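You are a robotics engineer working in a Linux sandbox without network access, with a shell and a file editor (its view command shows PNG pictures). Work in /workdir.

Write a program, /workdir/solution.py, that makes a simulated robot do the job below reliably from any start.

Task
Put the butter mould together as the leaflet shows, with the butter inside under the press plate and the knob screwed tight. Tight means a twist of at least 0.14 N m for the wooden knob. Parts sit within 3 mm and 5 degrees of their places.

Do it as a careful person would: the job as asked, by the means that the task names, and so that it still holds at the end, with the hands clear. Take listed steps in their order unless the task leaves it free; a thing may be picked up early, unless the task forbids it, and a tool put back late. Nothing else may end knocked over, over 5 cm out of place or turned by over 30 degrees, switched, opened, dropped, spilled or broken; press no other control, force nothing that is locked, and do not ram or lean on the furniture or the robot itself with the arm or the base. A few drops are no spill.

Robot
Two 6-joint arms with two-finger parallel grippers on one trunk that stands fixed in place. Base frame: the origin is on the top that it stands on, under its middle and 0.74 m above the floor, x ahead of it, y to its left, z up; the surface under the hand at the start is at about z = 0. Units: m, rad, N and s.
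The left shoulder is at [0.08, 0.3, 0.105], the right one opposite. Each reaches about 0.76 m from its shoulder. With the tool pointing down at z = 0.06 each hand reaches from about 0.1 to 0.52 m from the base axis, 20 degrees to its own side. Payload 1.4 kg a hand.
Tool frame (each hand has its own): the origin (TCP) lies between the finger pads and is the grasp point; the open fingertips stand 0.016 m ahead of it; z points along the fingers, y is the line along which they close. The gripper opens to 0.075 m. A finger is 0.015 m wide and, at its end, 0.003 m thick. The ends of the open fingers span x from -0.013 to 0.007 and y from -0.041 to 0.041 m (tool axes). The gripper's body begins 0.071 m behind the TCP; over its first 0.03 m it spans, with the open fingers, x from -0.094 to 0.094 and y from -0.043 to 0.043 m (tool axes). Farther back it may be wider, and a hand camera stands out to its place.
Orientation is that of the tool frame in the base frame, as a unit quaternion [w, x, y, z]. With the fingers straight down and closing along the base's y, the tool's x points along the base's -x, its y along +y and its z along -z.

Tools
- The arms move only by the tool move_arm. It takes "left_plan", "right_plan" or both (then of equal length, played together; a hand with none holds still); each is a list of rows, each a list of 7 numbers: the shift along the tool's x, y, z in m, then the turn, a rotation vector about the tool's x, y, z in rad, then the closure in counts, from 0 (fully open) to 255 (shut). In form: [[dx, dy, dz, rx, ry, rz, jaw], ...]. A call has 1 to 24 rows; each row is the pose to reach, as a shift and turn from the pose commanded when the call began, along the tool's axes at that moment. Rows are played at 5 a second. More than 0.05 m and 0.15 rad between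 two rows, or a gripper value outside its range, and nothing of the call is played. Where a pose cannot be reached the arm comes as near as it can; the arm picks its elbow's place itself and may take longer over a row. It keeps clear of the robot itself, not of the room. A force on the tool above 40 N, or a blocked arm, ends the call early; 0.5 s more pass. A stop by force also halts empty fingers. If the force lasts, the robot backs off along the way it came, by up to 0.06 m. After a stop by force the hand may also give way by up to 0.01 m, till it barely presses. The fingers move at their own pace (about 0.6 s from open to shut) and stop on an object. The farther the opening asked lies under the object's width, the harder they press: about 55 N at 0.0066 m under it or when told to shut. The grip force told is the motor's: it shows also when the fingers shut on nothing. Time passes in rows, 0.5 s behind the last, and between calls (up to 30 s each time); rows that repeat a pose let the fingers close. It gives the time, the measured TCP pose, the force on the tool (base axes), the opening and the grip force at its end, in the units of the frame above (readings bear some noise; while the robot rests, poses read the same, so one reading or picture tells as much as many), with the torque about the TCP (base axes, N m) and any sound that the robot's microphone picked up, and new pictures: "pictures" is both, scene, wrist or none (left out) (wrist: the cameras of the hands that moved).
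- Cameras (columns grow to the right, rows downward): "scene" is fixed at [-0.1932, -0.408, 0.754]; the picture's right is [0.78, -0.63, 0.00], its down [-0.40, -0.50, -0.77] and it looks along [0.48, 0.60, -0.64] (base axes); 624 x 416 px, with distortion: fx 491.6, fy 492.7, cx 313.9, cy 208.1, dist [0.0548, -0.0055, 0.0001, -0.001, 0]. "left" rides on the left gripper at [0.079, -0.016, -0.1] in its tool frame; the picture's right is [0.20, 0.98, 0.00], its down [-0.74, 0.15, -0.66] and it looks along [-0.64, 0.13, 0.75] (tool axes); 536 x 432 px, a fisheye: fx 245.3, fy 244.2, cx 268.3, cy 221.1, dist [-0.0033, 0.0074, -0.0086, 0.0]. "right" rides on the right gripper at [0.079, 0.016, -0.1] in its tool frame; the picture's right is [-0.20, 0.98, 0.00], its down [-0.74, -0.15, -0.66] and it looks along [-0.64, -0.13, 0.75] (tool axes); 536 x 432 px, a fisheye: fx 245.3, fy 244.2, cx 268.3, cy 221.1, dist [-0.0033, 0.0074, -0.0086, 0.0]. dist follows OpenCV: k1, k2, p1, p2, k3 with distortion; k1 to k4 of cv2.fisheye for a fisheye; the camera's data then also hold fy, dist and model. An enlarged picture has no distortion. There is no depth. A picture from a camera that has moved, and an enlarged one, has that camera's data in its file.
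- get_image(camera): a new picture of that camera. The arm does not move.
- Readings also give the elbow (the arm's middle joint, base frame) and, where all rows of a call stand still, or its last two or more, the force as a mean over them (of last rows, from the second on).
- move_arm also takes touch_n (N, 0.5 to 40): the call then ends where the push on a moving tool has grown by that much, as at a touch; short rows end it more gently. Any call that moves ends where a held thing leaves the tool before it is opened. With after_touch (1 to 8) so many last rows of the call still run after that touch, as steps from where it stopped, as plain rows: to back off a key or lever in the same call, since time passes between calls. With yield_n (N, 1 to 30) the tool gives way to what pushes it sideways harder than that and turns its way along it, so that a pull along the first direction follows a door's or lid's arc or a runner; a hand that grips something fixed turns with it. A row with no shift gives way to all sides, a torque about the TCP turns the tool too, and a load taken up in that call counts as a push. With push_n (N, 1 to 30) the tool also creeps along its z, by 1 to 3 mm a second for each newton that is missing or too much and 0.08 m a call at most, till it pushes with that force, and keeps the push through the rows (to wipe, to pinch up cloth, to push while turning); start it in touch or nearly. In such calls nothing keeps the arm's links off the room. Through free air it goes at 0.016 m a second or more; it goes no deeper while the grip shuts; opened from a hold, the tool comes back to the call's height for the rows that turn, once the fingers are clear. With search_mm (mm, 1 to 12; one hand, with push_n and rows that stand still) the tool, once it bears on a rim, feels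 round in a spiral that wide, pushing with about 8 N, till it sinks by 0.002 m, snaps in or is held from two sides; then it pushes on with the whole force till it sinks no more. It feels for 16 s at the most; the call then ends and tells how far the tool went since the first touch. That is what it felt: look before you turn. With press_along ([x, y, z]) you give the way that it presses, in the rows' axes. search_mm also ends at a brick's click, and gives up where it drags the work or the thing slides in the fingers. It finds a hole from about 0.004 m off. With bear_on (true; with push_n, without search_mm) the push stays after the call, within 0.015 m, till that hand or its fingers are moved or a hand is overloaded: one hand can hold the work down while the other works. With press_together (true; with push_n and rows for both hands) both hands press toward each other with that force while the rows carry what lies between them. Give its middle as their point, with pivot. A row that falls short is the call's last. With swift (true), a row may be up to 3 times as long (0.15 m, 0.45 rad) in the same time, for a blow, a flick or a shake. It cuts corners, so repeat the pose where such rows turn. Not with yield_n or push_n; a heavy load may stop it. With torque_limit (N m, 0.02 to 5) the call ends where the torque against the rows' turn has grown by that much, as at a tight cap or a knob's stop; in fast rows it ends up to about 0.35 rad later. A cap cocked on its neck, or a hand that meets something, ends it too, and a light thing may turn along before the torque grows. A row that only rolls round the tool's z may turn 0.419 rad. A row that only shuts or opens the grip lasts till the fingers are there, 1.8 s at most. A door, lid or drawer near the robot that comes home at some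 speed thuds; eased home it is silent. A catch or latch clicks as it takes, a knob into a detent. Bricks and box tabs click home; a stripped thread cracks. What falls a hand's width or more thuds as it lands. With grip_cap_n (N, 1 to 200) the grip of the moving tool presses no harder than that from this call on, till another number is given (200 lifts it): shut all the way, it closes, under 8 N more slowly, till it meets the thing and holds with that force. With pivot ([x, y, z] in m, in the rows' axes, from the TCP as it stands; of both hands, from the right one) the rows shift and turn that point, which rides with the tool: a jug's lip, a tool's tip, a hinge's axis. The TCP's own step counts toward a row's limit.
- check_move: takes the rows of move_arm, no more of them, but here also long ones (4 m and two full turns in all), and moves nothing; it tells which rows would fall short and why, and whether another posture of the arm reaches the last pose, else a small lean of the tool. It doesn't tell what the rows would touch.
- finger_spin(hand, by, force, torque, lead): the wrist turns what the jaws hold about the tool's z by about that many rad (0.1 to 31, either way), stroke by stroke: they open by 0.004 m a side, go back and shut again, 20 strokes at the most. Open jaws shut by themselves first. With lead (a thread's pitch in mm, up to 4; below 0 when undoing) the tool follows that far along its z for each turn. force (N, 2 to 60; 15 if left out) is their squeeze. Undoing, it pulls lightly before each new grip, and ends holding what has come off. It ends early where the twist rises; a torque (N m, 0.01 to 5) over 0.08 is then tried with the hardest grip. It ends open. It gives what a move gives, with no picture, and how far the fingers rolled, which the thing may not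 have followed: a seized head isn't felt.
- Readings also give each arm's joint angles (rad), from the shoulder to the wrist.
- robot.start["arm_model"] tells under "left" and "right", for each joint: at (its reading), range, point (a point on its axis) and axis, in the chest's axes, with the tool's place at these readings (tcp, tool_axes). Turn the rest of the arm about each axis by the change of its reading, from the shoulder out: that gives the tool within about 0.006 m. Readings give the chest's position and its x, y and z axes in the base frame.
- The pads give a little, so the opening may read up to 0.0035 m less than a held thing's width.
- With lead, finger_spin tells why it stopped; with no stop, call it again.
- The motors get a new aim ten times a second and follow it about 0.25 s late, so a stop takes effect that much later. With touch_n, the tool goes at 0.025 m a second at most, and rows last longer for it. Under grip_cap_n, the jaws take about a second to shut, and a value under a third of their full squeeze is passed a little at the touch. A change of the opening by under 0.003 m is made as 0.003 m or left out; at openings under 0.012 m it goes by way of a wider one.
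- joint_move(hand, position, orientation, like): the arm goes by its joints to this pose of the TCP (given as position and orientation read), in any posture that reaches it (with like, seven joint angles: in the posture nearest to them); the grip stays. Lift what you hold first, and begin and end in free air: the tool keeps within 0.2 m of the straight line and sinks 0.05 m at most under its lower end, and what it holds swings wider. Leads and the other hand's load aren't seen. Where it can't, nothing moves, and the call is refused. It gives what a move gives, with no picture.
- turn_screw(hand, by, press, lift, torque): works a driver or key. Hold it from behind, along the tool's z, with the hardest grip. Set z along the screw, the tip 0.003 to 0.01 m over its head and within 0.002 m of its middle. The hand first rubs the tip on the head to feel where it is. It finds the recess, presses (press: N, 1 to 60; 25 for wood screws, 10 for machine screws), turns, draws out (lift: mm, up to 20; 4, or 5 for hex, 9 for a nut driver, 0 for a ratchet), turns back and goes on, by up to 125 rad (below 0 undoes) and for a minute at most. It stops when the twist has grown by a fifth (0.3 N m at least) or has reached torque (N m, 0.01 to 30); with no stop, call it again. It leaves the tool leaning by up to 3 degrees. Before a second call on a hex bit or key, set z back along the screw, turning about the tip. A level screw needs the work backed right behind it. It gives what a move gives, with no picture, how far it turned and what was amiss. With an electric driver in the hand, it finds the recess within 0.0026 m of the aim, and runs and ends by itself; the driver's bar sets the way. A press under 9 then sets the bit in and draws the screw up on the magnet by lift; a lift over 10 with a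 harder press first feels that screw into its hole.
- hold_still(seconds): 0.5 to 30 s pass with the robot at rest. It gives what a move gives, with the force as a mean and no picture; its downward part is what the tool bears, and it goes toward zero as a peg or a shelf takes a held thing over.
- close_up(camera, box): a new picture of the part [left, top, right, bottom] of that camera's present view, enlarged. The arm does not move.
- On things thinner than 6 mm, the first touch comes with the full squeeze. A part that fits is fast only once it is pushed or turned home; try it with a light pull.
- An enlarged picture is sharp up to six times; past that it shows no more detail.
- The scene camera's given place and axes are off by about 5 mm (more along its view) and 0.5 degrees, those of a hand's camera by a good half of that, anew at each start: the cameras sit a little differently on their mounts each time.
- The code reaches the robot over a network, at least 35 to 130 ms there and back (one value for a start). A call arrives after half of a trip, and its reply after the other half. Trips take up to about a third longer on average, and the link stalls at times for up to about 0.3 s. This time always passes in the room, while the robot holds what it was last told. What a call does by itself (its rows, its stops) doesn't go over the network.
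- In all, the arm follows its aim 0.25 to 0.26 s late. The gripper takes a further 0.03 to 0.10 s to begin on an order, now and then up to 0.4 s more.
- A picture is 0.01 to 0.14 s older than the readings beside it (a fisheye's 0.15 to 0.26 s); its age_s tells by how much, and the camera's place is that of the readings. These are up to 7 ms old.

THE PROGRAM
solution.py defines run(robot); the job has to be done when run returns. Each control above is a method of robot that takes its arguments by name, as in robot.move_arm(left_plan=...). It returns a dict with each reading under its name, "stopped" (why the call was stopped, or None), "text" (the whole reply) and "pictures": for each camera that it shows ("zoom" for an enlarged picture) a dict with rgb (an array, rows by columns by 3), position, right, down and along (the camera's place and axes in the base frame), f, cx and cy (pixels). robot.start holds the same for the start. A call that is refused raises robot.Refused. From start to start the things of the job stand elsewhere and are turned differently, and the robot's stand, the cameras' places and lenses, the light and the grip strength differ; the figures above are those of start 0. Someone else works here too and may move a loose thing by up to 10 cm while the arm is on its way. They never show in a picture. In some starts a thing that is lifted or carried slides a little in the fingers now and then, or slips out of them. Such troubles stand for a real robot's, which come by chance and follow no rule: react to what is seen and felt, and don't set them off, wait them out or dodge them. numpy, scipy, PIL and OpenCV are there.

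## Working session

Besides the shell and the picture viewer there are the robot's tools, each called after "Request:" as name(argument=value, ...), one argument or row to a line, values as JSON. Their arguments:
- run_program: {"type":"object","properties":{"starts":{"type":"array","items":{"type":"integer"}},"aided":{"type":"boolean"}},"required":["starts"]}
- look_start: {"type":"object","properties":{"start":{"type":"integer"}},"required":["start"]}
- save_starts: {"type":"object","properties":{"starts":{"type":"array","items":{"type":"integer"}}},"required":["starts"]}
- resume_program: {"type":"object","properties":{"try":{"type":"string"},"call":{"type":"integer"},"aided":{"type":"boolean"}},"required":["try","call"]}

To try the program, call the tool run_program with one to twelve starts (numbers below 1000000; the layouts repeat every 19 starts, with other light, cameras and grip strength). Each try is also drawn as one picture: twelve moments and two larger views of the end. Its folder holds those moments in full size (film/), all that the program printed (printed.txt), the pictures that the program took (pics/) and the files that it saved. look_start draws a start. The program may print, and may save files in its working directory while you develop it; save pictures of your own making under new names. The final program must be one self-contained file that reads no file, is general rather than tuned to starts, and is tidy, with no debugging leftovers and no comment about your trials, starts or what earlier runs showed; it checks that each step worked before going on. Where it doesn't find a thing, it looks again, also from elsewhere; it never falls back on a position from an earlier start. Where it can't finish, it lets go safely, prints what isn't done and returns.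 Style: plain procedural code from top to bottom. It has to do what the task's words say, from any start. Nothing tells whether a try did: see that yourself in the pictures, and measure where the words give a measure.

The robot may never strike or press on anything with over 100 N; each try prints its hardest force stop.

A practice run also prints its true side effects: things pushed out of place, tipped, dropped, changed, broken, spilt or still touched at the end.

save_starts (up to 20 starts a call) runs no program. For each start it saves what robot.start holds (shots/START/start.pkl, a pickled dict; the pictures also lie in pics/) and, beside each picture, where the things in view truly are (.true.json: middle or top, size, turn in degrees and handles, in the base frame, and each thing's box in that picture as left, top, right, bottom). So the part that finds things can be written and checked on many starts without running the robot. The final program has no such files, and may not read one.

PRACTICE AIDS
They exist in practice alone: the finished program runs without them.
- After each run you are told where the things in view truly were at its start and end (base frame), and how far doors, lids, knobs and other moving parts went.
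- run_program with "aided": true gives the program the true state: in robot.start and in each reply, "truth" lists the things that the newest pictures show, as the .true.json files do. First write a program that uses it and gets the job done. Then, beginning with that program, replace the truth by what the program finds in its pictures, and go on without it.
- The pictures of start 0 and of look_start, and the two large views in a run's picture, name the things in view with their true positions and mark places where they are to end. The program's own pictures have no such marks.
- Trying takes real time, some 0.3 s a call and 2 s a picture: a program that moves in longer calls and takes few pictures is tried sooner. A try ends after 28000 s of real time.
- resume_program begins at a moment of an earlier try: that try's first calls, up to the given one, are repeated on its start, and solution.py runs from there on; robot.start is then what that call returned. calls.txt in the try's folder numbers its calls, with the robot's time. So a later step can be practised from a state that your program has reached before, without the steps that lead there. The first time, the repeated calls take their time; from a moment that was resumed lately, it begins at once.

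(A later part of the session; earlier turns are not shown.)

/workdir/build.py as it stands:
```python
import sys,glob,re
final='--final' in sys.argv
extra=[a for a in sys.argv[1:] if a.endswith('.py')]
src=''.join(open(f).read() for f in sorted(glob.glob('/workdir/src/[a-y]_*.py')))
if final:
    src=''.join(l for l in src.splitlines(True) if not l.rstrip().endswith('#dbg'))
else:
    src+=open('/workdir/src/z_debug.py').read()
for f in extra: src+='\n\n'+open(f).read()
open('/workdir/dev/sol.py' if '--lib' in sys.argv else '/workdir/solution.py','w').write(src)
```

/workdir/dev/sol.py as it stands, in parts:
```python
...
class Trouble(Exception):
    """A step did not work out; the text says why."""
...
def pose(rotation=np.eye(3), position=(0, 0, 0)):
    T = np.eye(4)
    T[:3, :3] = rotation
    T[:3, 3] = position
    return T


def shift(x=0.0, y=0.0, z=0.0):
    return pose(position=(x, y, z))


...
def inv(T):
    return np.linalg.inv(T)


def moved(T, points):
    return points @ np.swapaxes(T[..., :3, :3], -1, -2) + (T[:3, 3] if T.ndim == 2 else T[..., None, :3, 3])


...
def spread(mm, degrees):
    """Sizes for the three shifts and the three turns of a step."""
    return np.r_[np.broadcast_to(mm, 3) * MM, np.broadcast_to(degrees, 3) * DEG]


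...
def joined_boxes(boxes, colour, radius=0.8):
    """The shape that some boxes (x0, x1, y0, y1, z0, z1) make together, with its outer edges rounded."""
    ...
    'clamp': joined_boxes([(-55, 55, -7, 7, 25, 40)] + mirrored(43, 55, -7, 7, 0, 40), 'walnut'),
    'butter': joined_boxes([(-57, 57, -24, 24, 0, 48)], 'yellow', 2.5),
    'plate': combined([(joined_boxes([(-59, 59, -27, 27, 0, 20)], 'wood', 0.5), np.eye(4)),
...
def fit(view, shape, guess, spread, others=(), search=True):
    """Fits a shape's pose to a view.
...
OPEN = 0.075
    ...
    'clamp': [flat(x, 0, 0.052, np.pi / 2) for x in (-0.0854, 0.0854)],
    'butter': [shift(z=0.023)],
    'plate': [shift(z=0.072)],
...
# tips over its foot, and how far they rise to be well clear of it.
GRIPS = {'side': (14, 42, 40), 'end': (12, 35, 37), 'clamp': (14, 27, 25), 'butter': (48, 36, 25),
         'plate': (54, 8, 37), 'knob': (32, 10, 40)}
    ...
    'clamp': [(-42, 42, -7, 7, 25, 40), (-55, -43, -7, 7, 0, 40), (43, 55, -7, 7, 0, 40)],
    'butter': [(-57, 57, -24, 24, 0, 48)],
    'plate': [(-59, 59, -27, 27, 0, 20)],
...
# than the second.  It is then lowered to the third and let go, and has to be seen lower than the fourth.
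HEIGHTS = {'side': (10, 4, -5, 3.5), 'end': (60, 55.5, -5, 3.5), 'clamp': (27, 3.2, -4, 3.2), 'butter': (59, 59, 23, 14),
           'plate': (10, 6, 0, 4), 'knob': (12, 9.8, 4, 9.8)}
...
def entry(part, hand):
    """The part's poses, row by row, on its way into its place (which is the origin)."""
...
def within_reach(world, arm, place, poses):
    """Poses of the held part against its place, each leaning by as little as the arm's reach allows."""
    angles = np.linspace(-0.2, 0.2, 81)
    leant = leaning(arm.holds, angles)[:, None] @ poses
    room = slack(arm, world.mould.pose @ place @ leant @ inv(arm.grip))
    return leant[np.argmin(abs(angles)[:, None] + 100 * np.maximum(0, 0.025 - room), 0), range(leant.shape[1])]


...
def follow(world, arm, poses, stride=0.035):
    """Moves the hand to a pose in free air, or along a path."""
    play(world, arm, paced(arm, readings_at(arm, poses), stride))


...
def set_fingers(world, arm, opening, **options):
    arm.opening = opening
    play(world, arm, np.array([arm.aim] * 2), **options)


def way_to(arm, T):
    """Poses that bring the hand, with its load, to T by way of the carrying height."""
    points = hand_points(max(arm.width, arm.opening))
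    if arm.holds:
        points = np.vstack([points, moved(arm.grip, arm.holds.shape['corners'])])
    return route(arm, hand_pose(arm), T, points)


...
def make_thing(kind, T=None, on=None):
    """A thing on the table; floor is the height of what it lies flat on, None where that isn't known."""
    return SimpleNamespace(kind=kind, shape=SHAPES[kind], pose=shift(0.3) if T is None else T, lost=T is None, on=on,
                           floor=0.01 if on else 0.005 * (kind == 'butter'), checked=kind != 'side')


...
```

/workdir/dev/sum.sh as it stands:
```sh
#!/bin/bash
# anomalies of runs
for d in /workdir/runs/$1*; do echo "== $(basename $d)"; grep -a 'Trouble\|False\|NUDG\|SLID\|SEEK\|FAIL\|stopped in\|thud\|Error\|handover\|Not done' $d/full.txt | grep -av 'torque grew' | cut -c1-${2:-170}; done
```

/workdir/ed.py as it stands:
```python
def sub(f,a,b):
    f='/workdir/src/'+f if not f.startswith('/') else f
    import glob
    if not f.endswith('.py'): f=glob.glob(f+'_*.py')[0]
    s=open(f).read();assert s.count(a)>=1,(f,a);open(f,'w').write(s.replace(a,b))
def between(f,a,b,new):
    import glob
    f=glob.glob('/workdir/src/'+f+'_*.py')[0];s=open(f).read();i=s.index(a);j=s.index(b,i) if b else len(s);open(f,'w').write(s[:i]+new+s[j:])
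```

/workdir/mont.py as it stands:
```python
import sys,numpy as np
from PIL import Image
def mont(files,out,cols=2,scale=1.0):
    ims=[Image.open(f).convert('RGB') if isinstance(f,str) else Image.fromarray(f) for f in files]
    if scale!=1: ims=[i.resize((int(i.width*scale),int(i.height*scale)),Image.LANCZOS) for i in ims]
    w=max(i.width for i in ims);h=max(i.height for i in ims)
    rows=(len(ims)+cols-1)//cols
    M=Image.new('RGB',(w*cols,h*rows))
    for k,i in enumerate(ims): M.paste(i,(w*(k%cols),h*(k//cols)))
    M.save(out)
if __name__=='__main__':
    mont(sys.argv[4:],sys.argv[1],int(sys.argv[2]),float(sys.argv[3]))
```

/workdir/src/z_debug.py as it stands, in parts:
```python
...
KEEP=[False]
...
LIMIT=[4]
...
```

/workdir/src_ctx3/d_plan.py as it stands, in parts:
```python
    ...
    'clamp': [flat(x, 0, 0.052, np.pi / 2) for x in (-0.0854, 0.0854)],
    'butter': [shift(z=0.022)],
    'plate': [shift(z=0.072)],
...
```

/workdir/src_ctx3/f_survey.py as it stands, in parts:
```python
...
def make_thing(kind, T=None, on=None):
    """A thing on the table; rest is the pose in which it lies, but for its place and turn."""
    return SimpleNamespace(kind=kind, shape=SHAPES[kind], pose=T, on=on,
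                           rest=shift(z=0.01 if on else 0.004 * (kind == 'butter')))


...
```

View /workdir/runs/027_start1/film.png

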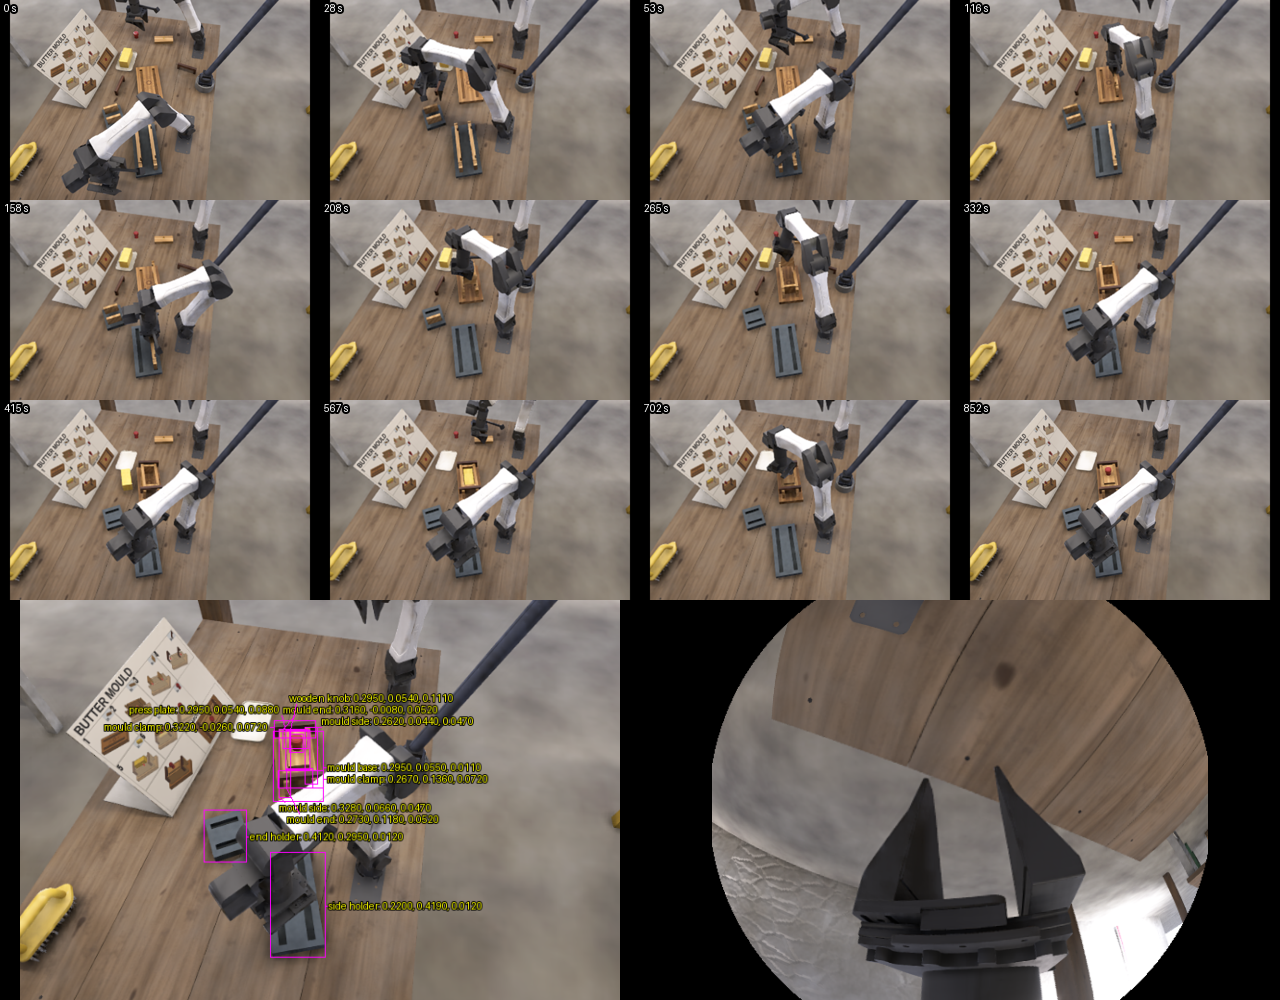

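```bash
cd /workdir; sed -n '/pick butter/,/INSPECT butter/p' runs/027_start6/full.txt | cut -c1-200; sed -n '/pick butter/,/INSPECT butter/p' runs/027_start1/full.txt | cut -c1-200; sed -n '233,238p;255,260p' runs/027_start6/calls.txt | cut -c1-250; sed -n '/pick knob/,$p' runs/027_start6/full.txt | cut -c1-200 | head -40
```

```text
pick butter right pitch 0.6 width 0.048 
  refit butter 0.71 0.60 251 [1.3 1.8 4.9 0.2 0.6 0.1]
  refit butter 0.68 0.60 251 [ 0.4  0.2 -0.3 -0.1 -0.7  0. ]
  width 0.0475
   [call 237 move_arm: stopped in row 16 (right hand): the held thing left the tool; the commanded pose is now the measured one | []]
Trouble: the butter slipped out of the fingers.
CHECKPOINT trouble237 237
  search ['0.65', '0.66', '0.66', '0.66', '0.65', '0.66', '0.20', '0.16']
SEEK butter 0.66 [384.4 166.9   1.8] [0. 0. 1.] ('err', array([-3.6, -1. ,  0.8]), 'tilt', 90, 'vs 0')
pick butter left pitch 0.0 width 0.048 
  refit butter 0.72 0.23 263 [-0.7 -1.8  6.8  0.3 -0.3  0.2]
  refit butter 0.69 0.21 259 [ 0.4 -0.6  0.1 -0.1 -0.  -0.1]
  refit butter 0.71 0.25 261 [-0.2 -0.3 -1.1  0.   0.1  0.2]
  width 0.0473
   [call 259 move_arm: stopped in row 11 (left hand): the held thing left the tool; the commanded pose is now the measured one | []]
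Trouble: the butter slipped out of the fingers.
CHECKPOINT trouble259 259
  search ['0.69', '0.68', '0.69', '0.69', '0.70', '0.64', '0.19', '0.16']
SEEK butter 0.70 [351.8 178.8   3.1] [ 0. -0.  1.] ('err', array([-34.6,   9.7, -11.9]), 'tilt', 91, 'vs 1')
pick butter left pitch 0.0 width 0.048 
  refit butter 0.71 0.24 263 [-1.9 -2.6  6.7  0.3 -0.  -0.2]
  refit butter 0.69 0.22 261 [ 0.2  0.2  0.1 -0.  -0.1 -0. ]
  refit butter 0.58 0.45 261 [-0.9 -1.6 -4.6 -0.8 -0.2  0.4]
  width 0.0475
  load 0.67  [-0.7  1.2  6.7  0.6  0.3 -0. ] mould 0.62 0.40 off [-0.8 -0.6 72.   0.7 -0.2  0.1] [('true 69', 179)]
  load 0.65  [-0.7  1.2  6.7  0.6  0.3 -0.1] mould 0.58 0.40 off [-2.7  0.7 64.2  0.2  0.2 -0.4] [('true 61', 179)]
  load 0.51  [-0.4  0.6  4.9  0.6  0.3 -0.3] mould 0.61 0.53 off [ 0.1  2.3 53.4  0.4 -0.1  0.5] [('true 49', 179)]
TRIAL butter True 53.6 [ 0.1  2.3 53.4  0.4 -0.1  0.5] [('true 49', 179)]
 mould 0.59 0.34
INSPECT butter 0.38 223 6.4 [-0.1  0.7  5.2 -0.2 -1.2 -0.4] [('true -1', 180)]
pick butter right pitch 0.3 width 0.048 
  refit butter 0.58 0.46 277 [ 1.  -0.   3.7  0.1  0.5 -0.2]
  refit butter 0.57 0.34 276 [-0.2 -0.5 -0.1 -0.1 -0.4 -0.1]
  width 0.0472
   [call 226 move_arm: stopped in row 13 (right hand): the held thing left the tool; the commanded pose is now the measured one | []]
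Trouble: a move was stopped: stopped in row 13 (right hand): the held thing left the tool; the commanded pose is now the measured one.
CHECKPOINT trouble226 226
Trouble: the butter slipped out of the fingers.
CHECKPOINT trouble227 227
  search ['0.26', '0.27', '0.32', '0.18', '0.19', '0.27', '0.10', '0.08']
SEEK butter 0.32 [360.9  17.6  57.6] [ 1.   0.1 -0. ] ('err', array([-65.2, -21.8,  32.1]), 'tilt', 0, 'vs 91')
  search ['0.62', '0.61', '0.62', '0.61', '0.40', '0.33', '0.10', '0.09']
SEEK butter 0.62 [441.   69.9  27.7] [-0.  1. -0.] ('err', array([ 0.6, -0.7,  1.7]), 'tilt', 0, 'vs 92')
pick butter left pitch 0.2 width 0.048 
  refit butter 0.50 0.20 278 [-1.6  0.2  6.4  0.2  1.4  0.3]
  refit butter 0.52 0.22 273 [-0.6  0.2  0.1  0.1  0.3  0.1]
  refit butter 0.47 0.28 273 [ 2.7 -0.3 -2.3 -0.1 -1.5  0.1]
  width 0.0472
  load 0.55  [-0.8  0.7  4.4  0.9 -5.2  0.1] mould 0.55 0.47 off [ 0.6  1.  62.4 -1.7 -1.9  1.2] [('true 60', 3)]
  load 0.50  [-0.6  0.8  3.9  0.9 -5.3  0.1] mould 0.56 0.52 off [ 0.3 -1.3 61.6 -0.1  0.5  0.1] [('true 62', 0)]
  load 0.54  [-0.6  0.7  4.2  0.9 -5.4  0.1] mould 0.54 0.48 off [ 0.1  0.9 66.2 -0.2 -0.6 -0.1] [('true 66', 1)]
  load 0.49  [-0.7  0.6  4.4  0.8 -5.3  0.2] mould 0.51 0.46 off [ 0.1 -0.5 49.1 -0.4  0.8 -0.1] [('true 50', 0)]
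TRIAL butter True 50.1 [ 0.1 -0.5 49.1 -0.4  0.8 -0.1] [('true 50', 0)]
 mould 0.55 0.44
INSPECT butter 0.54 215 6.8 [ 0.  -0.4  6.8  0.   0.1 -0. ] [('true -1', 0)]
233 416.6 s get_image
234 416.7 s close_up
235 419.3 s move_arm
236 420.9 s move_arm
237 426.0 s move_arm
238 431.9 s move_arm
255 464.2 s get_image
256 464.3 s close_up
257 466.9 s move_arm
258 468.7 s move_arm
259 471.5 s move_arm
260 475.9 s move_arm
pick knob left pitch 0.0 width 0.032 
  refit knob 0.03 0.03 186 [-0.9 -1.   0.   0.1  0.2 -0. ]
Trouble: the knob is not where it was.
CHECKPOINT trouble327 327
  search ['0.49', '0.26', '0.49', '0.24', '0.50', '0.49', '0.08', '0.06']
SEEK knob 0.50 [413. 110.   9.] [-0.8  0.2  0.6] ('err', array([-1.4,  0.4, -1.1]), 'tilt', 54, 'vs 55')
pick knob left pitch 0.0 width 0.032 relay
  refit knob 0.59 0.46 138 [ 0.5  1.7  1.9  1.4  1.1 -0.2]
  refit knob 0.49 0.31 141 [-0.3 -0.1  0.6  0.2 -0.  -0.7]
  width 0.03
  load 0.39  [-0.   1.3  1.7  0.1  1.7 -0.1]
SET DOWN knob [227.7 -50.5   0. ] ('err', array([-1.3, -1.5,  0. ]), 'tilt', 0, 'vs 0')
pick knob left pitch 0.1 width 0.032 
  refit knob 0.62 0.56 186 [-0.5  1.7  2.6  0.6 -0.4  0.1]
  refit knob 0.38 0.17 183 [-1.3  0.3 -1.4 -0.1  0.4 -0.3]
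  width 0.0306
  load 0.60  [ 0.4  1.1 -0.1  0.1 -0.2 -0. ] mould 0.55 0.52 off [-0.9 -1.1 21.7  0.4 -1.  -0.6] [('true 21', 1)]
  load 0.60  [ 0.4  1.1 -0.1  0.1 -0.2 -0. ] mould 0.56 0.54 off [-0.6 -0.6 15.7  0.2  0.4  0.1] [('true 15', 1)]
  load 0.59  [ 0.4  1.1 -0.1  0.1 -0.3 -0. ] mould 0.57 0.49 off [ 0.6 -0.6  7.1 -0.  -0.6  0. ] [('true 7', 1)]
TRIAL knob True 7.3 [ 0.6 -0.6  7.1 -0.  -0.6  0. ] [('true 7', 1)]
 mould 0.49 0.45
INSPECT knob 0.62 189 8.0 [-0.1  0.   7.8 -0.1 -0.6 -0. ] [('true 8', 0)]
stroke left 25 0.0
 mould 0.50 0.43
INSPECT knob 0.62 187 8.2 [ 0.  -0.2  8.1  0.1 -0.4 -0.1] [('true 8', 0)]
  turned 24 0 7.4 [0.05, 0.04, 0.02]
  turned 24 0 6.8 [0.05, 0.07, 0.05]
  turned 24 0 6.2 [-0.03, 0.02, -0.01]
  turned 24 0 5.6 [-0.04, 0.1, 0.05]
  turned 24 0 5.0 [-0.06, 0.01, 0.02]
  turned 24 0 4.3 [0.0, 0.02, 0.02]
  turned 24 0 3.7 [0.03, 0.05, 0.05]
  turned 24 0 3.1 [-0.07, 0.01, 0.03]
  turned 24 0 2.5 [-0.04, 0.08, 0.08]
  turned 24 0 1.9 [-0.02, 0.05, 0.04]
  turned 24 0 1.2 [0.03, 0.1, 0.03]
  turned 24 0 0.6 [-0.1, 0.07, 0.04]
   [call 449 move_arm: stopped in row 6 (left hand): the torque grew by the amount asked; the commanded pose is now the measured one | []]
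  turned 4 1 0.5 [0.05, -0.01, 0.03]
   [call 453 move_arm: stopped in row 3 (left hand): the torque grew by the amount asked; the commanded pose is now the measured one | []]
```

```bash
cd /workdir; ls runs/027_start6/*seek*jpg; python3 mont.py pics/a.png 3 0.5 runs/027_start6/*seek*jpg
```

```text
runs/027_start6/v045_seek_butter.jpg
runs/027_start6/v049_seek_butter.jpg
runs/027_start6/v064_seek_knob.jpg
```

View /workdir/pics/a.png

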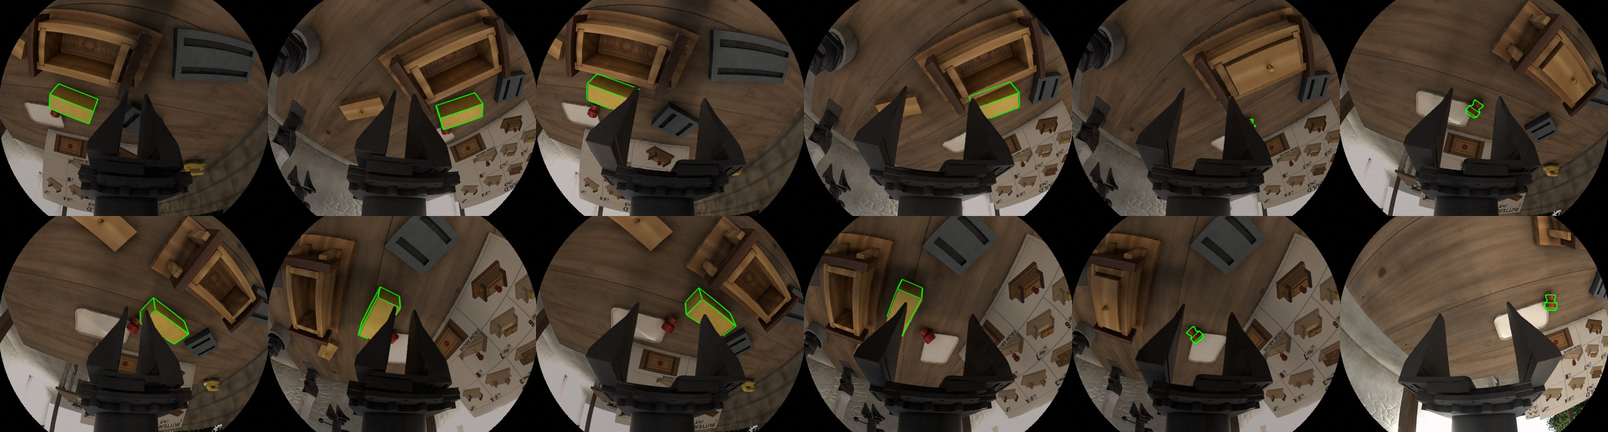

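```bash
cd /workdir; python3 build.py --lib; cat > dev/t_butter.py <<'E'
from lay import *
import glob,sol,os,itertools
np.set_printoptions(precision=2)
D=[]
for f in sorted(glob.glob('../runs/02[567]*/k*refit*')):
    v,kind,P,floor,oth,tr=pickle.load(open(f,'rb'))
    if kind!='butter': continue
    L=[t for t in tr if t['name'].startswith('butter block')]
    if L: D.append(('r',v,P,oth,L[0]))
for f in sorted(glob.glob('../runs/02[567]*/k*insp*')):
    v,kind,ms,mp,place,P,tr=pickle.load(open(f,'rb'))
    if kind!='butter': continue
    L=[t for t in tr if t['name'].startswith('butter block')]
    if L: D.append(('i',v,P,[(ms,mp)],L[0]))
for f in sorted(glob.glob('../runs/02[567]*/k*work*'))[::2]:
    v,kind,ms,mp,place,P,tr=pickle.load(open(f,'rb'))
    if kind!='butter': continue
    L=[t for t in tr if t['name'].startswith('butter block')]
    if L: D.append(('w',v,P,[(ms,mp)],L[0]))
print(len(D),D[0][4])
k=np.array([d[0] for d in D])
for L,W,H,R in eval(sys.argv[1]):
    sh=joined_boxes([(-L/2,L/2,-W/2,W/2,0,H)],'yellow',R);res=[]
    for _,v,P,oth,t in D:
        T=P.copy();T[:3,3]=np.array(t['centre'])-P[:3,2]*H/2e3
        r=fit(v,sh,T,spread(3,1),oth);d=moved(r['pose'],sh['middle'])-t['centre']
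        res.append((r['match'],r['least'],d[2]*1e3,np.linalg.norm(d)*1e3))
    res=np.array(res);print(L,W,H,R,*[(c,np.median(res[k==c],0)) for c in 'riw'],flush=True)
E
cd dev; (python3 t_butter.py '[(114,48,48,2.5),(114,50,50,2.5),(114,50,50,1),(114,50,50,4),(114,49,50,2.5),(114,49,49,1)]' & python3 t_butter.py '[(116,50,50,2.5),(112,50,50,2.5),(114,48,50,2.5),(114,50,48,2.5),(114,50,50,6),(114,51,51,2.5)]'; wait) | cut -c1-400
```

```text
78 {'name': 'butter block', 'centre': [0.45, 0.036, 0.029], 'size': [0.114, 0.05, 0.05], 'yaw': -91.0, 'tilt': 0, 'foot_top_z': [0.004, 0.054]}
116 50 50 2.5 ('r', array([ 0.59,  0.38, -0.2 ,  4.45])) ('i', array([0.66, 0.51, 0.48, 2.73])) ('w', array([ 0.5 ,  0.31, -2.88,  4.61]))
78 {'name': 'butter block', 'centre': [0.45, 0.036, 0.029], 'size': [0.114, 0.05, 0.05], 'yaw': -91.0, 'tilt': 0, 'foot_top_z': [0.004, 0.054]}
114 48 48 2.5 ('r', array([0.54, 0.3 , 4.64, 5.21])) ('i', array([0.61, 0.47, 5.99, 7.76])) ('w', array([0.53, 0.37, 0.92, 2.44]))
114 50 50 2.5 ('r', array([0.62, 0.44, 0.41, 3.63])) ('i', array([0.65, 0.4 , 0.71, 2.45])) ('w', array([ 0.5 ,  0.25, -2.73,  4.02]))
112 50 50 2.5 ('r', array([0.58, 0.43, 0.99, 2.96])) ('i', array([0.59, 0.24, 0.91, 2.72])) ('w', array([ 0.54,  0.24, -3.14,  4.06]))
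114 48 50 2.5 ('r', array([0.52, 0.25, 3.58, 4.1 ])) ('i', array([0.61, 0.47, 5.  , 6.88])) ('w', array([ 0.62,  0.42, -0.3 ,  1.89]))
114 50 50 1 ('r', array([ 0.6 ,  0.39, -0.83,  4.61])) ('i', array([ 0.62,  0.32, -0.14,  2.47])) ('w', array([ 0.48,  0.27, -3.29,  4.92]))
114 50 48 2.5 ('r', array([0.58, 0.41, 1.62, 3.22])) ('i', array([0.62, 0.39, 1.32, 2.69])) ('w', array([ 0.5 ,  0.27, -1.94,  3.41]))
114 50 50 4 ('r', array([0.61, 0.47, 1.99, 3.09])) ('i', array([0.64, 0.33, 1.52, 2.99])) ('w', array([ 0.52,  0.27, -1.71,  3.17]))
114 50 50 6 ('r', array([0.61, 0.46, 3.33, 3.96])) ('i', array([0.63, 0.33, 3.14, 3.73])) ('w', array([ 0.52,  0.25, -0.03,  2.29]))
114 49 50 2.5 ('r', array([0.58, 0.42, 1.65, 3.13])) ('i', array([0.64, 0.51, 2.89, 4.31])) ('w', array([ 0.54,  0.35, -1.27,  2.77]))
114 51 51 2.5 ('r', array([ 0.58,  0.41, -1.6 ,  5.15])) ('i', array([ 0.63,  0.38, -1.05,  2.76])) ('w', array([ 0.5 ,  0.23, -5.  ,  5.8 ]))
114 49 49 1 ('r', array([0.59, 0.42, 1.02, 3.32])) ('i', array([0.64, 0.5 , 2.14, 3.12])) ('w', array([ 0.49,  0.33, -1.73,  3.03]))
```

```bash
cd /workdir; python3 - <<'E'
from ed import *
sub('a',"joined_boxes([(-57, 57, -24, 24, 0, 48)], 'yellow', 2.5)","joined_boxes([(-57, 57, -25, 25, 0, 50)], 'yellow', 3)")
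sub('d',"'butter': [(-57, 57, -24, 24, 0, 48)]","'butter': [(-57, 57, -25, 25, 0, 50)]")
sub('d',"'butter': (48, 36, 25)","'butter': (50, 31, 32)")
sub('d',"'butter': [shift(z=0.023)]","'butter': [shift(z=0.022)]")
sub('d',"'butter': (59, 59, 23, 14)","'butter': (60, 58, 27, 10)")
sub('f',"0.005 * (kind == 'butter')","0.004 * (kind == 'butter')")
E
cat > dev/x_chaos.py <<'E'
real_run=run;real_insert=insert
import os
SEED=int(os.path.basename(os.getcwd()).split('start')[1])+1000*int(os.path.basename(os.getcwd())[:3])
CH=np.random.default_rng(SEED);DONE=set()
KINDS=eval(open('/workdir/dev/chaos.txt').read())
def insert(world,arm,place):
    part=arm.holds;key=(part.kind,len(world.places[part.kind]))
    if key not in DONE and CH.random()<KINDS.get(part.kind,0):
        DONE.add(key)
        way=entry(part,arm.grasp.pose);over=within_reach(world,arm,place,shift(z=0.005)@way[0])[0]
        path=way_to(arm,world.mould.pose@place@over@inv(arm.grip));f=CH.uniform(.15,.75)
        follow(world,arm,path[:max(2,int(f*len(path)))]);set_fingers(world,arm,min(OPEN,arm.width+.02))
        print('CHAOS drop',key,'%.2f'%f,part.pose[:3,3]*1e3)
        arm.holds,arm.opening,part.lost=None,OPEN,True
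        raise Trouble('dropped on purpose')
    DONE.add(key)
    real_insert(world,arm,place)
@logged
def run(robot):
    KEEP[0]=False;LIMIT[0]=6
    real_run(robot)
    print(open('full.txt').read().splitlines()[-1],file=sys.__stdout__)
E
echo "dict(side=.6,end=.6,clamp=.6,butter=.7,plate=1,knob=1)" > dev/chaos.txt
sed -i 's/Trouble\\|/Trouble\\|CHAOS\\|relay\\|/' dev/sum.sh
python3 build.py dev/x_chaos.py
```

```text
(no output)
```

Request:
run_program(
  starts=[12,13,14,15],
  aided=true,
)

```text
start 12: the program ran to its end; ended at 988 s after 509 calls; force stops 0; side effects: none; picture: runs/028_start12/film.png
truly, at the start (base frame, m): mould base middle [0.302, 0.15, 0.011], turned -17.0 degrees; mould side middle [0.209, 0.387, 0.045], turned 116.0 degrees; mould end middle [0.448, 0.383, 0.04], turned -124.0 degrees; mould clamp middle [0.238, -0.182, 0.02], turned -126.0 degrees; mould side middle [0.263, 0.413, 0.045], turned 116.0 degrees; mould end middle [0.415, 0.334, 0.04], turned -124.0 degrees; mould clamp middle [0.352, -0.345, 0.02], turned 33.0 degrees; butter block middle [0.437, -0.082, 0.029], turned -63.0 degrees; press plate middle [0.472, -0.365, 0.016], turned -133.0 degrees; wooden knob middle [0.296, -0.047, 0.019], turned -130.0 degrees; side holder middle [0.236, 0.4, 0.012], turned -64.0 degrees; butter dish middle [0.437, -0.082, 0.005], turned -63.0 degrees; end holder middle [0.431, 0.359, 0.012], turned -124.0 degrees
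truly, at the end (base frame, m): mould base middle [0.302, 0.15, 0.011], turned -17.0 degrees; mould side middle [0.291, 0.114, 0.048], turned 163.0 degrees; mould end middle [0.239, 0.169, 0.06], turned -17.0 degrees; mould clamp middle [0.238, -0.182, 0.02], turned -126.0 degrees; mould side middle [0.313, 0.188, 0.048], turned 163.0 degrees; mould end middle [0.367, 0.129, 0.09], turned -13.0 degrees; mould clamp middle [0.352, -0.345, 0.02], turned 33.0 degrees; butter block middle [0.437, -0.082, 0.029], turned -63.0 degrees; press plate middle [0.472, -0.365, 0.016], turned -133.0 degrees; wooden knob middle [0.296, -0.047, 0.019], turned -130.0 degrees; side holder middle [0.236, 0.4, 0.012], turned -64.0 degrees; end holder middle [0.433, 0.36, 0.012], turned -123.0 degrees
Not done: end (1), clamp (2), butter (1), plate (1), knob (1)

start 13: the program ran to its end; ended at 1154 s after 595 calls; force stops 0; side effects: none; picture: runs/028_start13/film.png
truly, at the start (base frame, m): mould base middle [0.197, 0.01, 0.011], turned -96.0 degrees; mould side middle [0.264, 0.329, 0.045], turned 86.0 degrees; mould end middle [0.439, 0.272, 0.04], turned -81.0 degrees; mould clamp middle [0.245, -0.244, 0.02], turned 116.0 degrees; mould side middle [0.324, 0.325, 0.045], turned 86.0 degrees; mould end middle [0.449, 0.213, 0.04], turned -81.0 degrees; mould clamp middle [0.394, 0.006, 0.02], turned 78.0 degrees; butter block middle [0.432, -0.218, 0.029], turned -83.0 degrees; press plate middle [0.369, -0.408, 0.016], turned -125.0 degrees; wooden knob middle [0.523, -0.343, 0.019], turned 69.0 degrees; end holder middle [0.444, 0.243, 0.012], turned -81.0 degrees; butter dish middle [0.432, -0.218, 0.005], turned -83.0 degrees; side holder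 middle [0.294, 0.327, 0.012], turned -94.0 degrees; scrubbing brush middle [0.71, 0.473, 0.042], turned -96.0 degrees; leaflet middle [0.659, 0.009, 0.133], turned -88.0 degrees
truly, at the end (base frame, m): mould base middle [0.197, 0.01, 0.011], turned -96.0 degrees; mould side middle [0.232, 0.006, 0.047], turned 83.0 degrees; mould end middle [0.19, -0.057, 0.052], turned -97.0 degrees; mould clamp middle [0.187, -0.075, 0.072], turned 83.0 degrees; mould side middle [0.162, 0.014, 0.047], turned -97.0 degrees; mould end middle [0.205, 0.076, 0.052], turned -97.0 degrees; mould clamp middle [0.207, 0.095, 0.072], turned 83.0 degrees; press plate middle [0.197, 0.011, 0.088], turned 83.0 degrees; wooden knob middle [0.197, 0.011, 0.111], turned -7.0 degrees; side holder middle [0.294, 0.327, 0.012], turned -94.0 degrees; end holder middle [0.444, 0.239, 0.012], turned -83.0 degrees; butter dish middle [0.432, -0.218, 0.005], turned -83.0 degrees
The mould is together and the knob is tight.

start 14: the program ran to its end; ended at 1423 s after 705 calls; force stops 0; side effects: bm butter broken; picture: runs/028_start14/film.png
truly, at the start (base frame, m): mould base middle [0.236, 0.087, 0.011], turned -176.0 degrees; mould side middle [0.223, 0.303, 0.045], turned 121.0 degrees; mould end middle [0.441, 0.257, 0.04], turned -79.0 degrees; mould clamp middle [0.485, 0.053, 0.02], turned -170.0 degrees; mould side middle [0.274, 0.333, 0.045], turned 121.0 degrees; mould end middle [0.453, 0.198, 0.04], turned -79.0 degrees; mould clamp middle [0.181, -0.14, 0.02], turned -82.0 degrees; butter block middle [0.47, -0.11, 0.029], turned -90.0 degrees; press plate middle [0.376, -0.323, 0.016], turned -40.0 degrees; wooden knob middle [0.622, -0.159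, 0.019], turned -86.0 degrees; end holder middle [0.447, 0.228, 0.012], turned -79.0 degrees; side holder middle [0.248, 0.318, 0.012], turned -59.0 degrees; butter dish middle [0.47, -0.11, 0.005], turned -90.0 degrees; leaflet middle [0.664, 0.13, 0.133], turned -84.0 degrees; scrubbing brush middle [0.71, 0.573, 0.042], turned -96.0 degrees
truly, at the end (base frame, m): mould base middle [0.236, 0.087, 0.011], turned -176.0 degrees; mould side middle [0.238, 0.052, 0.047], turned 4.0 degrees; mould end middle [0.302, 0.092, 0.052], turned -176.0 degrees; mould clamp middle [0.15, 0.082, 0.072], turned 4.0 degrees; mould side middle [0.233, 0.122, 0.047], turned -176.0 degrees; mould end middle [0.168, 0.083, 0.052], turned -176.0 degrees; mould clamp middle [0.321, 0.093, 0.072], turned -176.0 degrees; press plate middle [0.235, 0.087, 0.088], turned 4.0 degrees; wooden knob middle [0.235, 0.087, 0.111], turned -72.0 degrees; side holder middle [0.248, 0.318, 0.012], turned -59.0 degrees; end holder middle [0.447, 0.228, 0.012], turned -79.0 degrees
The mould is together and the knob is tight.

start 15: the program ran to its end; ended at 1580 s after 845 calls; force stops 1, the hardest at 40 N; side effects: none; picture: runs/028_start15/film.png
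truly, at the start (base frame, m): mould base middle [0.255, 0.279, 0.011], turned -18.0 degrees; mould side middle [0.302, 0.549, 0.045], turned 97.0 degrees; mould end middle [0.471, 0.397, 0.04], turned -55.0 degrees; mould clamp middle [0.347, 0.122, 0.02], turned 70.0 degrees; mould side middle [0.362, 0.557, 0.045], turned 97.0 degrees; mould end middle [0.505, 0.348, 0.04], turned -55.0 degrees; mould clamp middle [0.335, 0.047, 0.02], turned -112.0 degrees; butter block middle [0.474, 0.012, 0.029], turned -93.0 degrees; press plate middle [0.436, -0.186, 0.016], turned 77.0 degrees; wooden knob middle [0.241, -0.126, 0.019], turned 15.0 degrees; end holder middle [0.488, 0.372, 0.012], turned -55.0 degrees; leaflet middle [0.674, 0.249, 0.133], turned -89.0 degrees; side holder middle [0.332, 0.553, 0.012], turned -83.0 degrees; butter dish middle [0.474, 0.012, 0.005], turned -93.0 degrees
truly, at the end (base frame, m): mould base middle [0.255, 0.278, 0.011], turned -18.0 degrees; mould side middle [0.266, 0.314, 0.047], turned 162.0 degrees; mould end middle [0.472, 0.395, 0.04], turned -55.0 degrees; mould clamp middle [0.347, 0.122, 0.02], turned 70.0 degrees; mould side middle [0.243, 0.241, 0.047], turned 162.0 degrees; mould end middle [0.318, 0.259, 0.062], turned 162.0 degrees; mould clamp middle [0.335, 0.047, 0.02], turned -112.0 degrees; butter block middle [0.474, 0.012, 0.029], turned -93.0 degrees; press plate middle [0.436, -0.186, 0.016], turned 77.0 degrees; wooden knob middle [0.241, -0.126, 0.019], turned 15.0 degrees; side holder middle [0.332, 0.553, 0.012], turned -83.0 degrees; end holder middle [0.488, 0.373, 0.012], turned -55.0 degrees
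Not done: end (2), clamp (2), butter (1), plate (1), knob (1)
```

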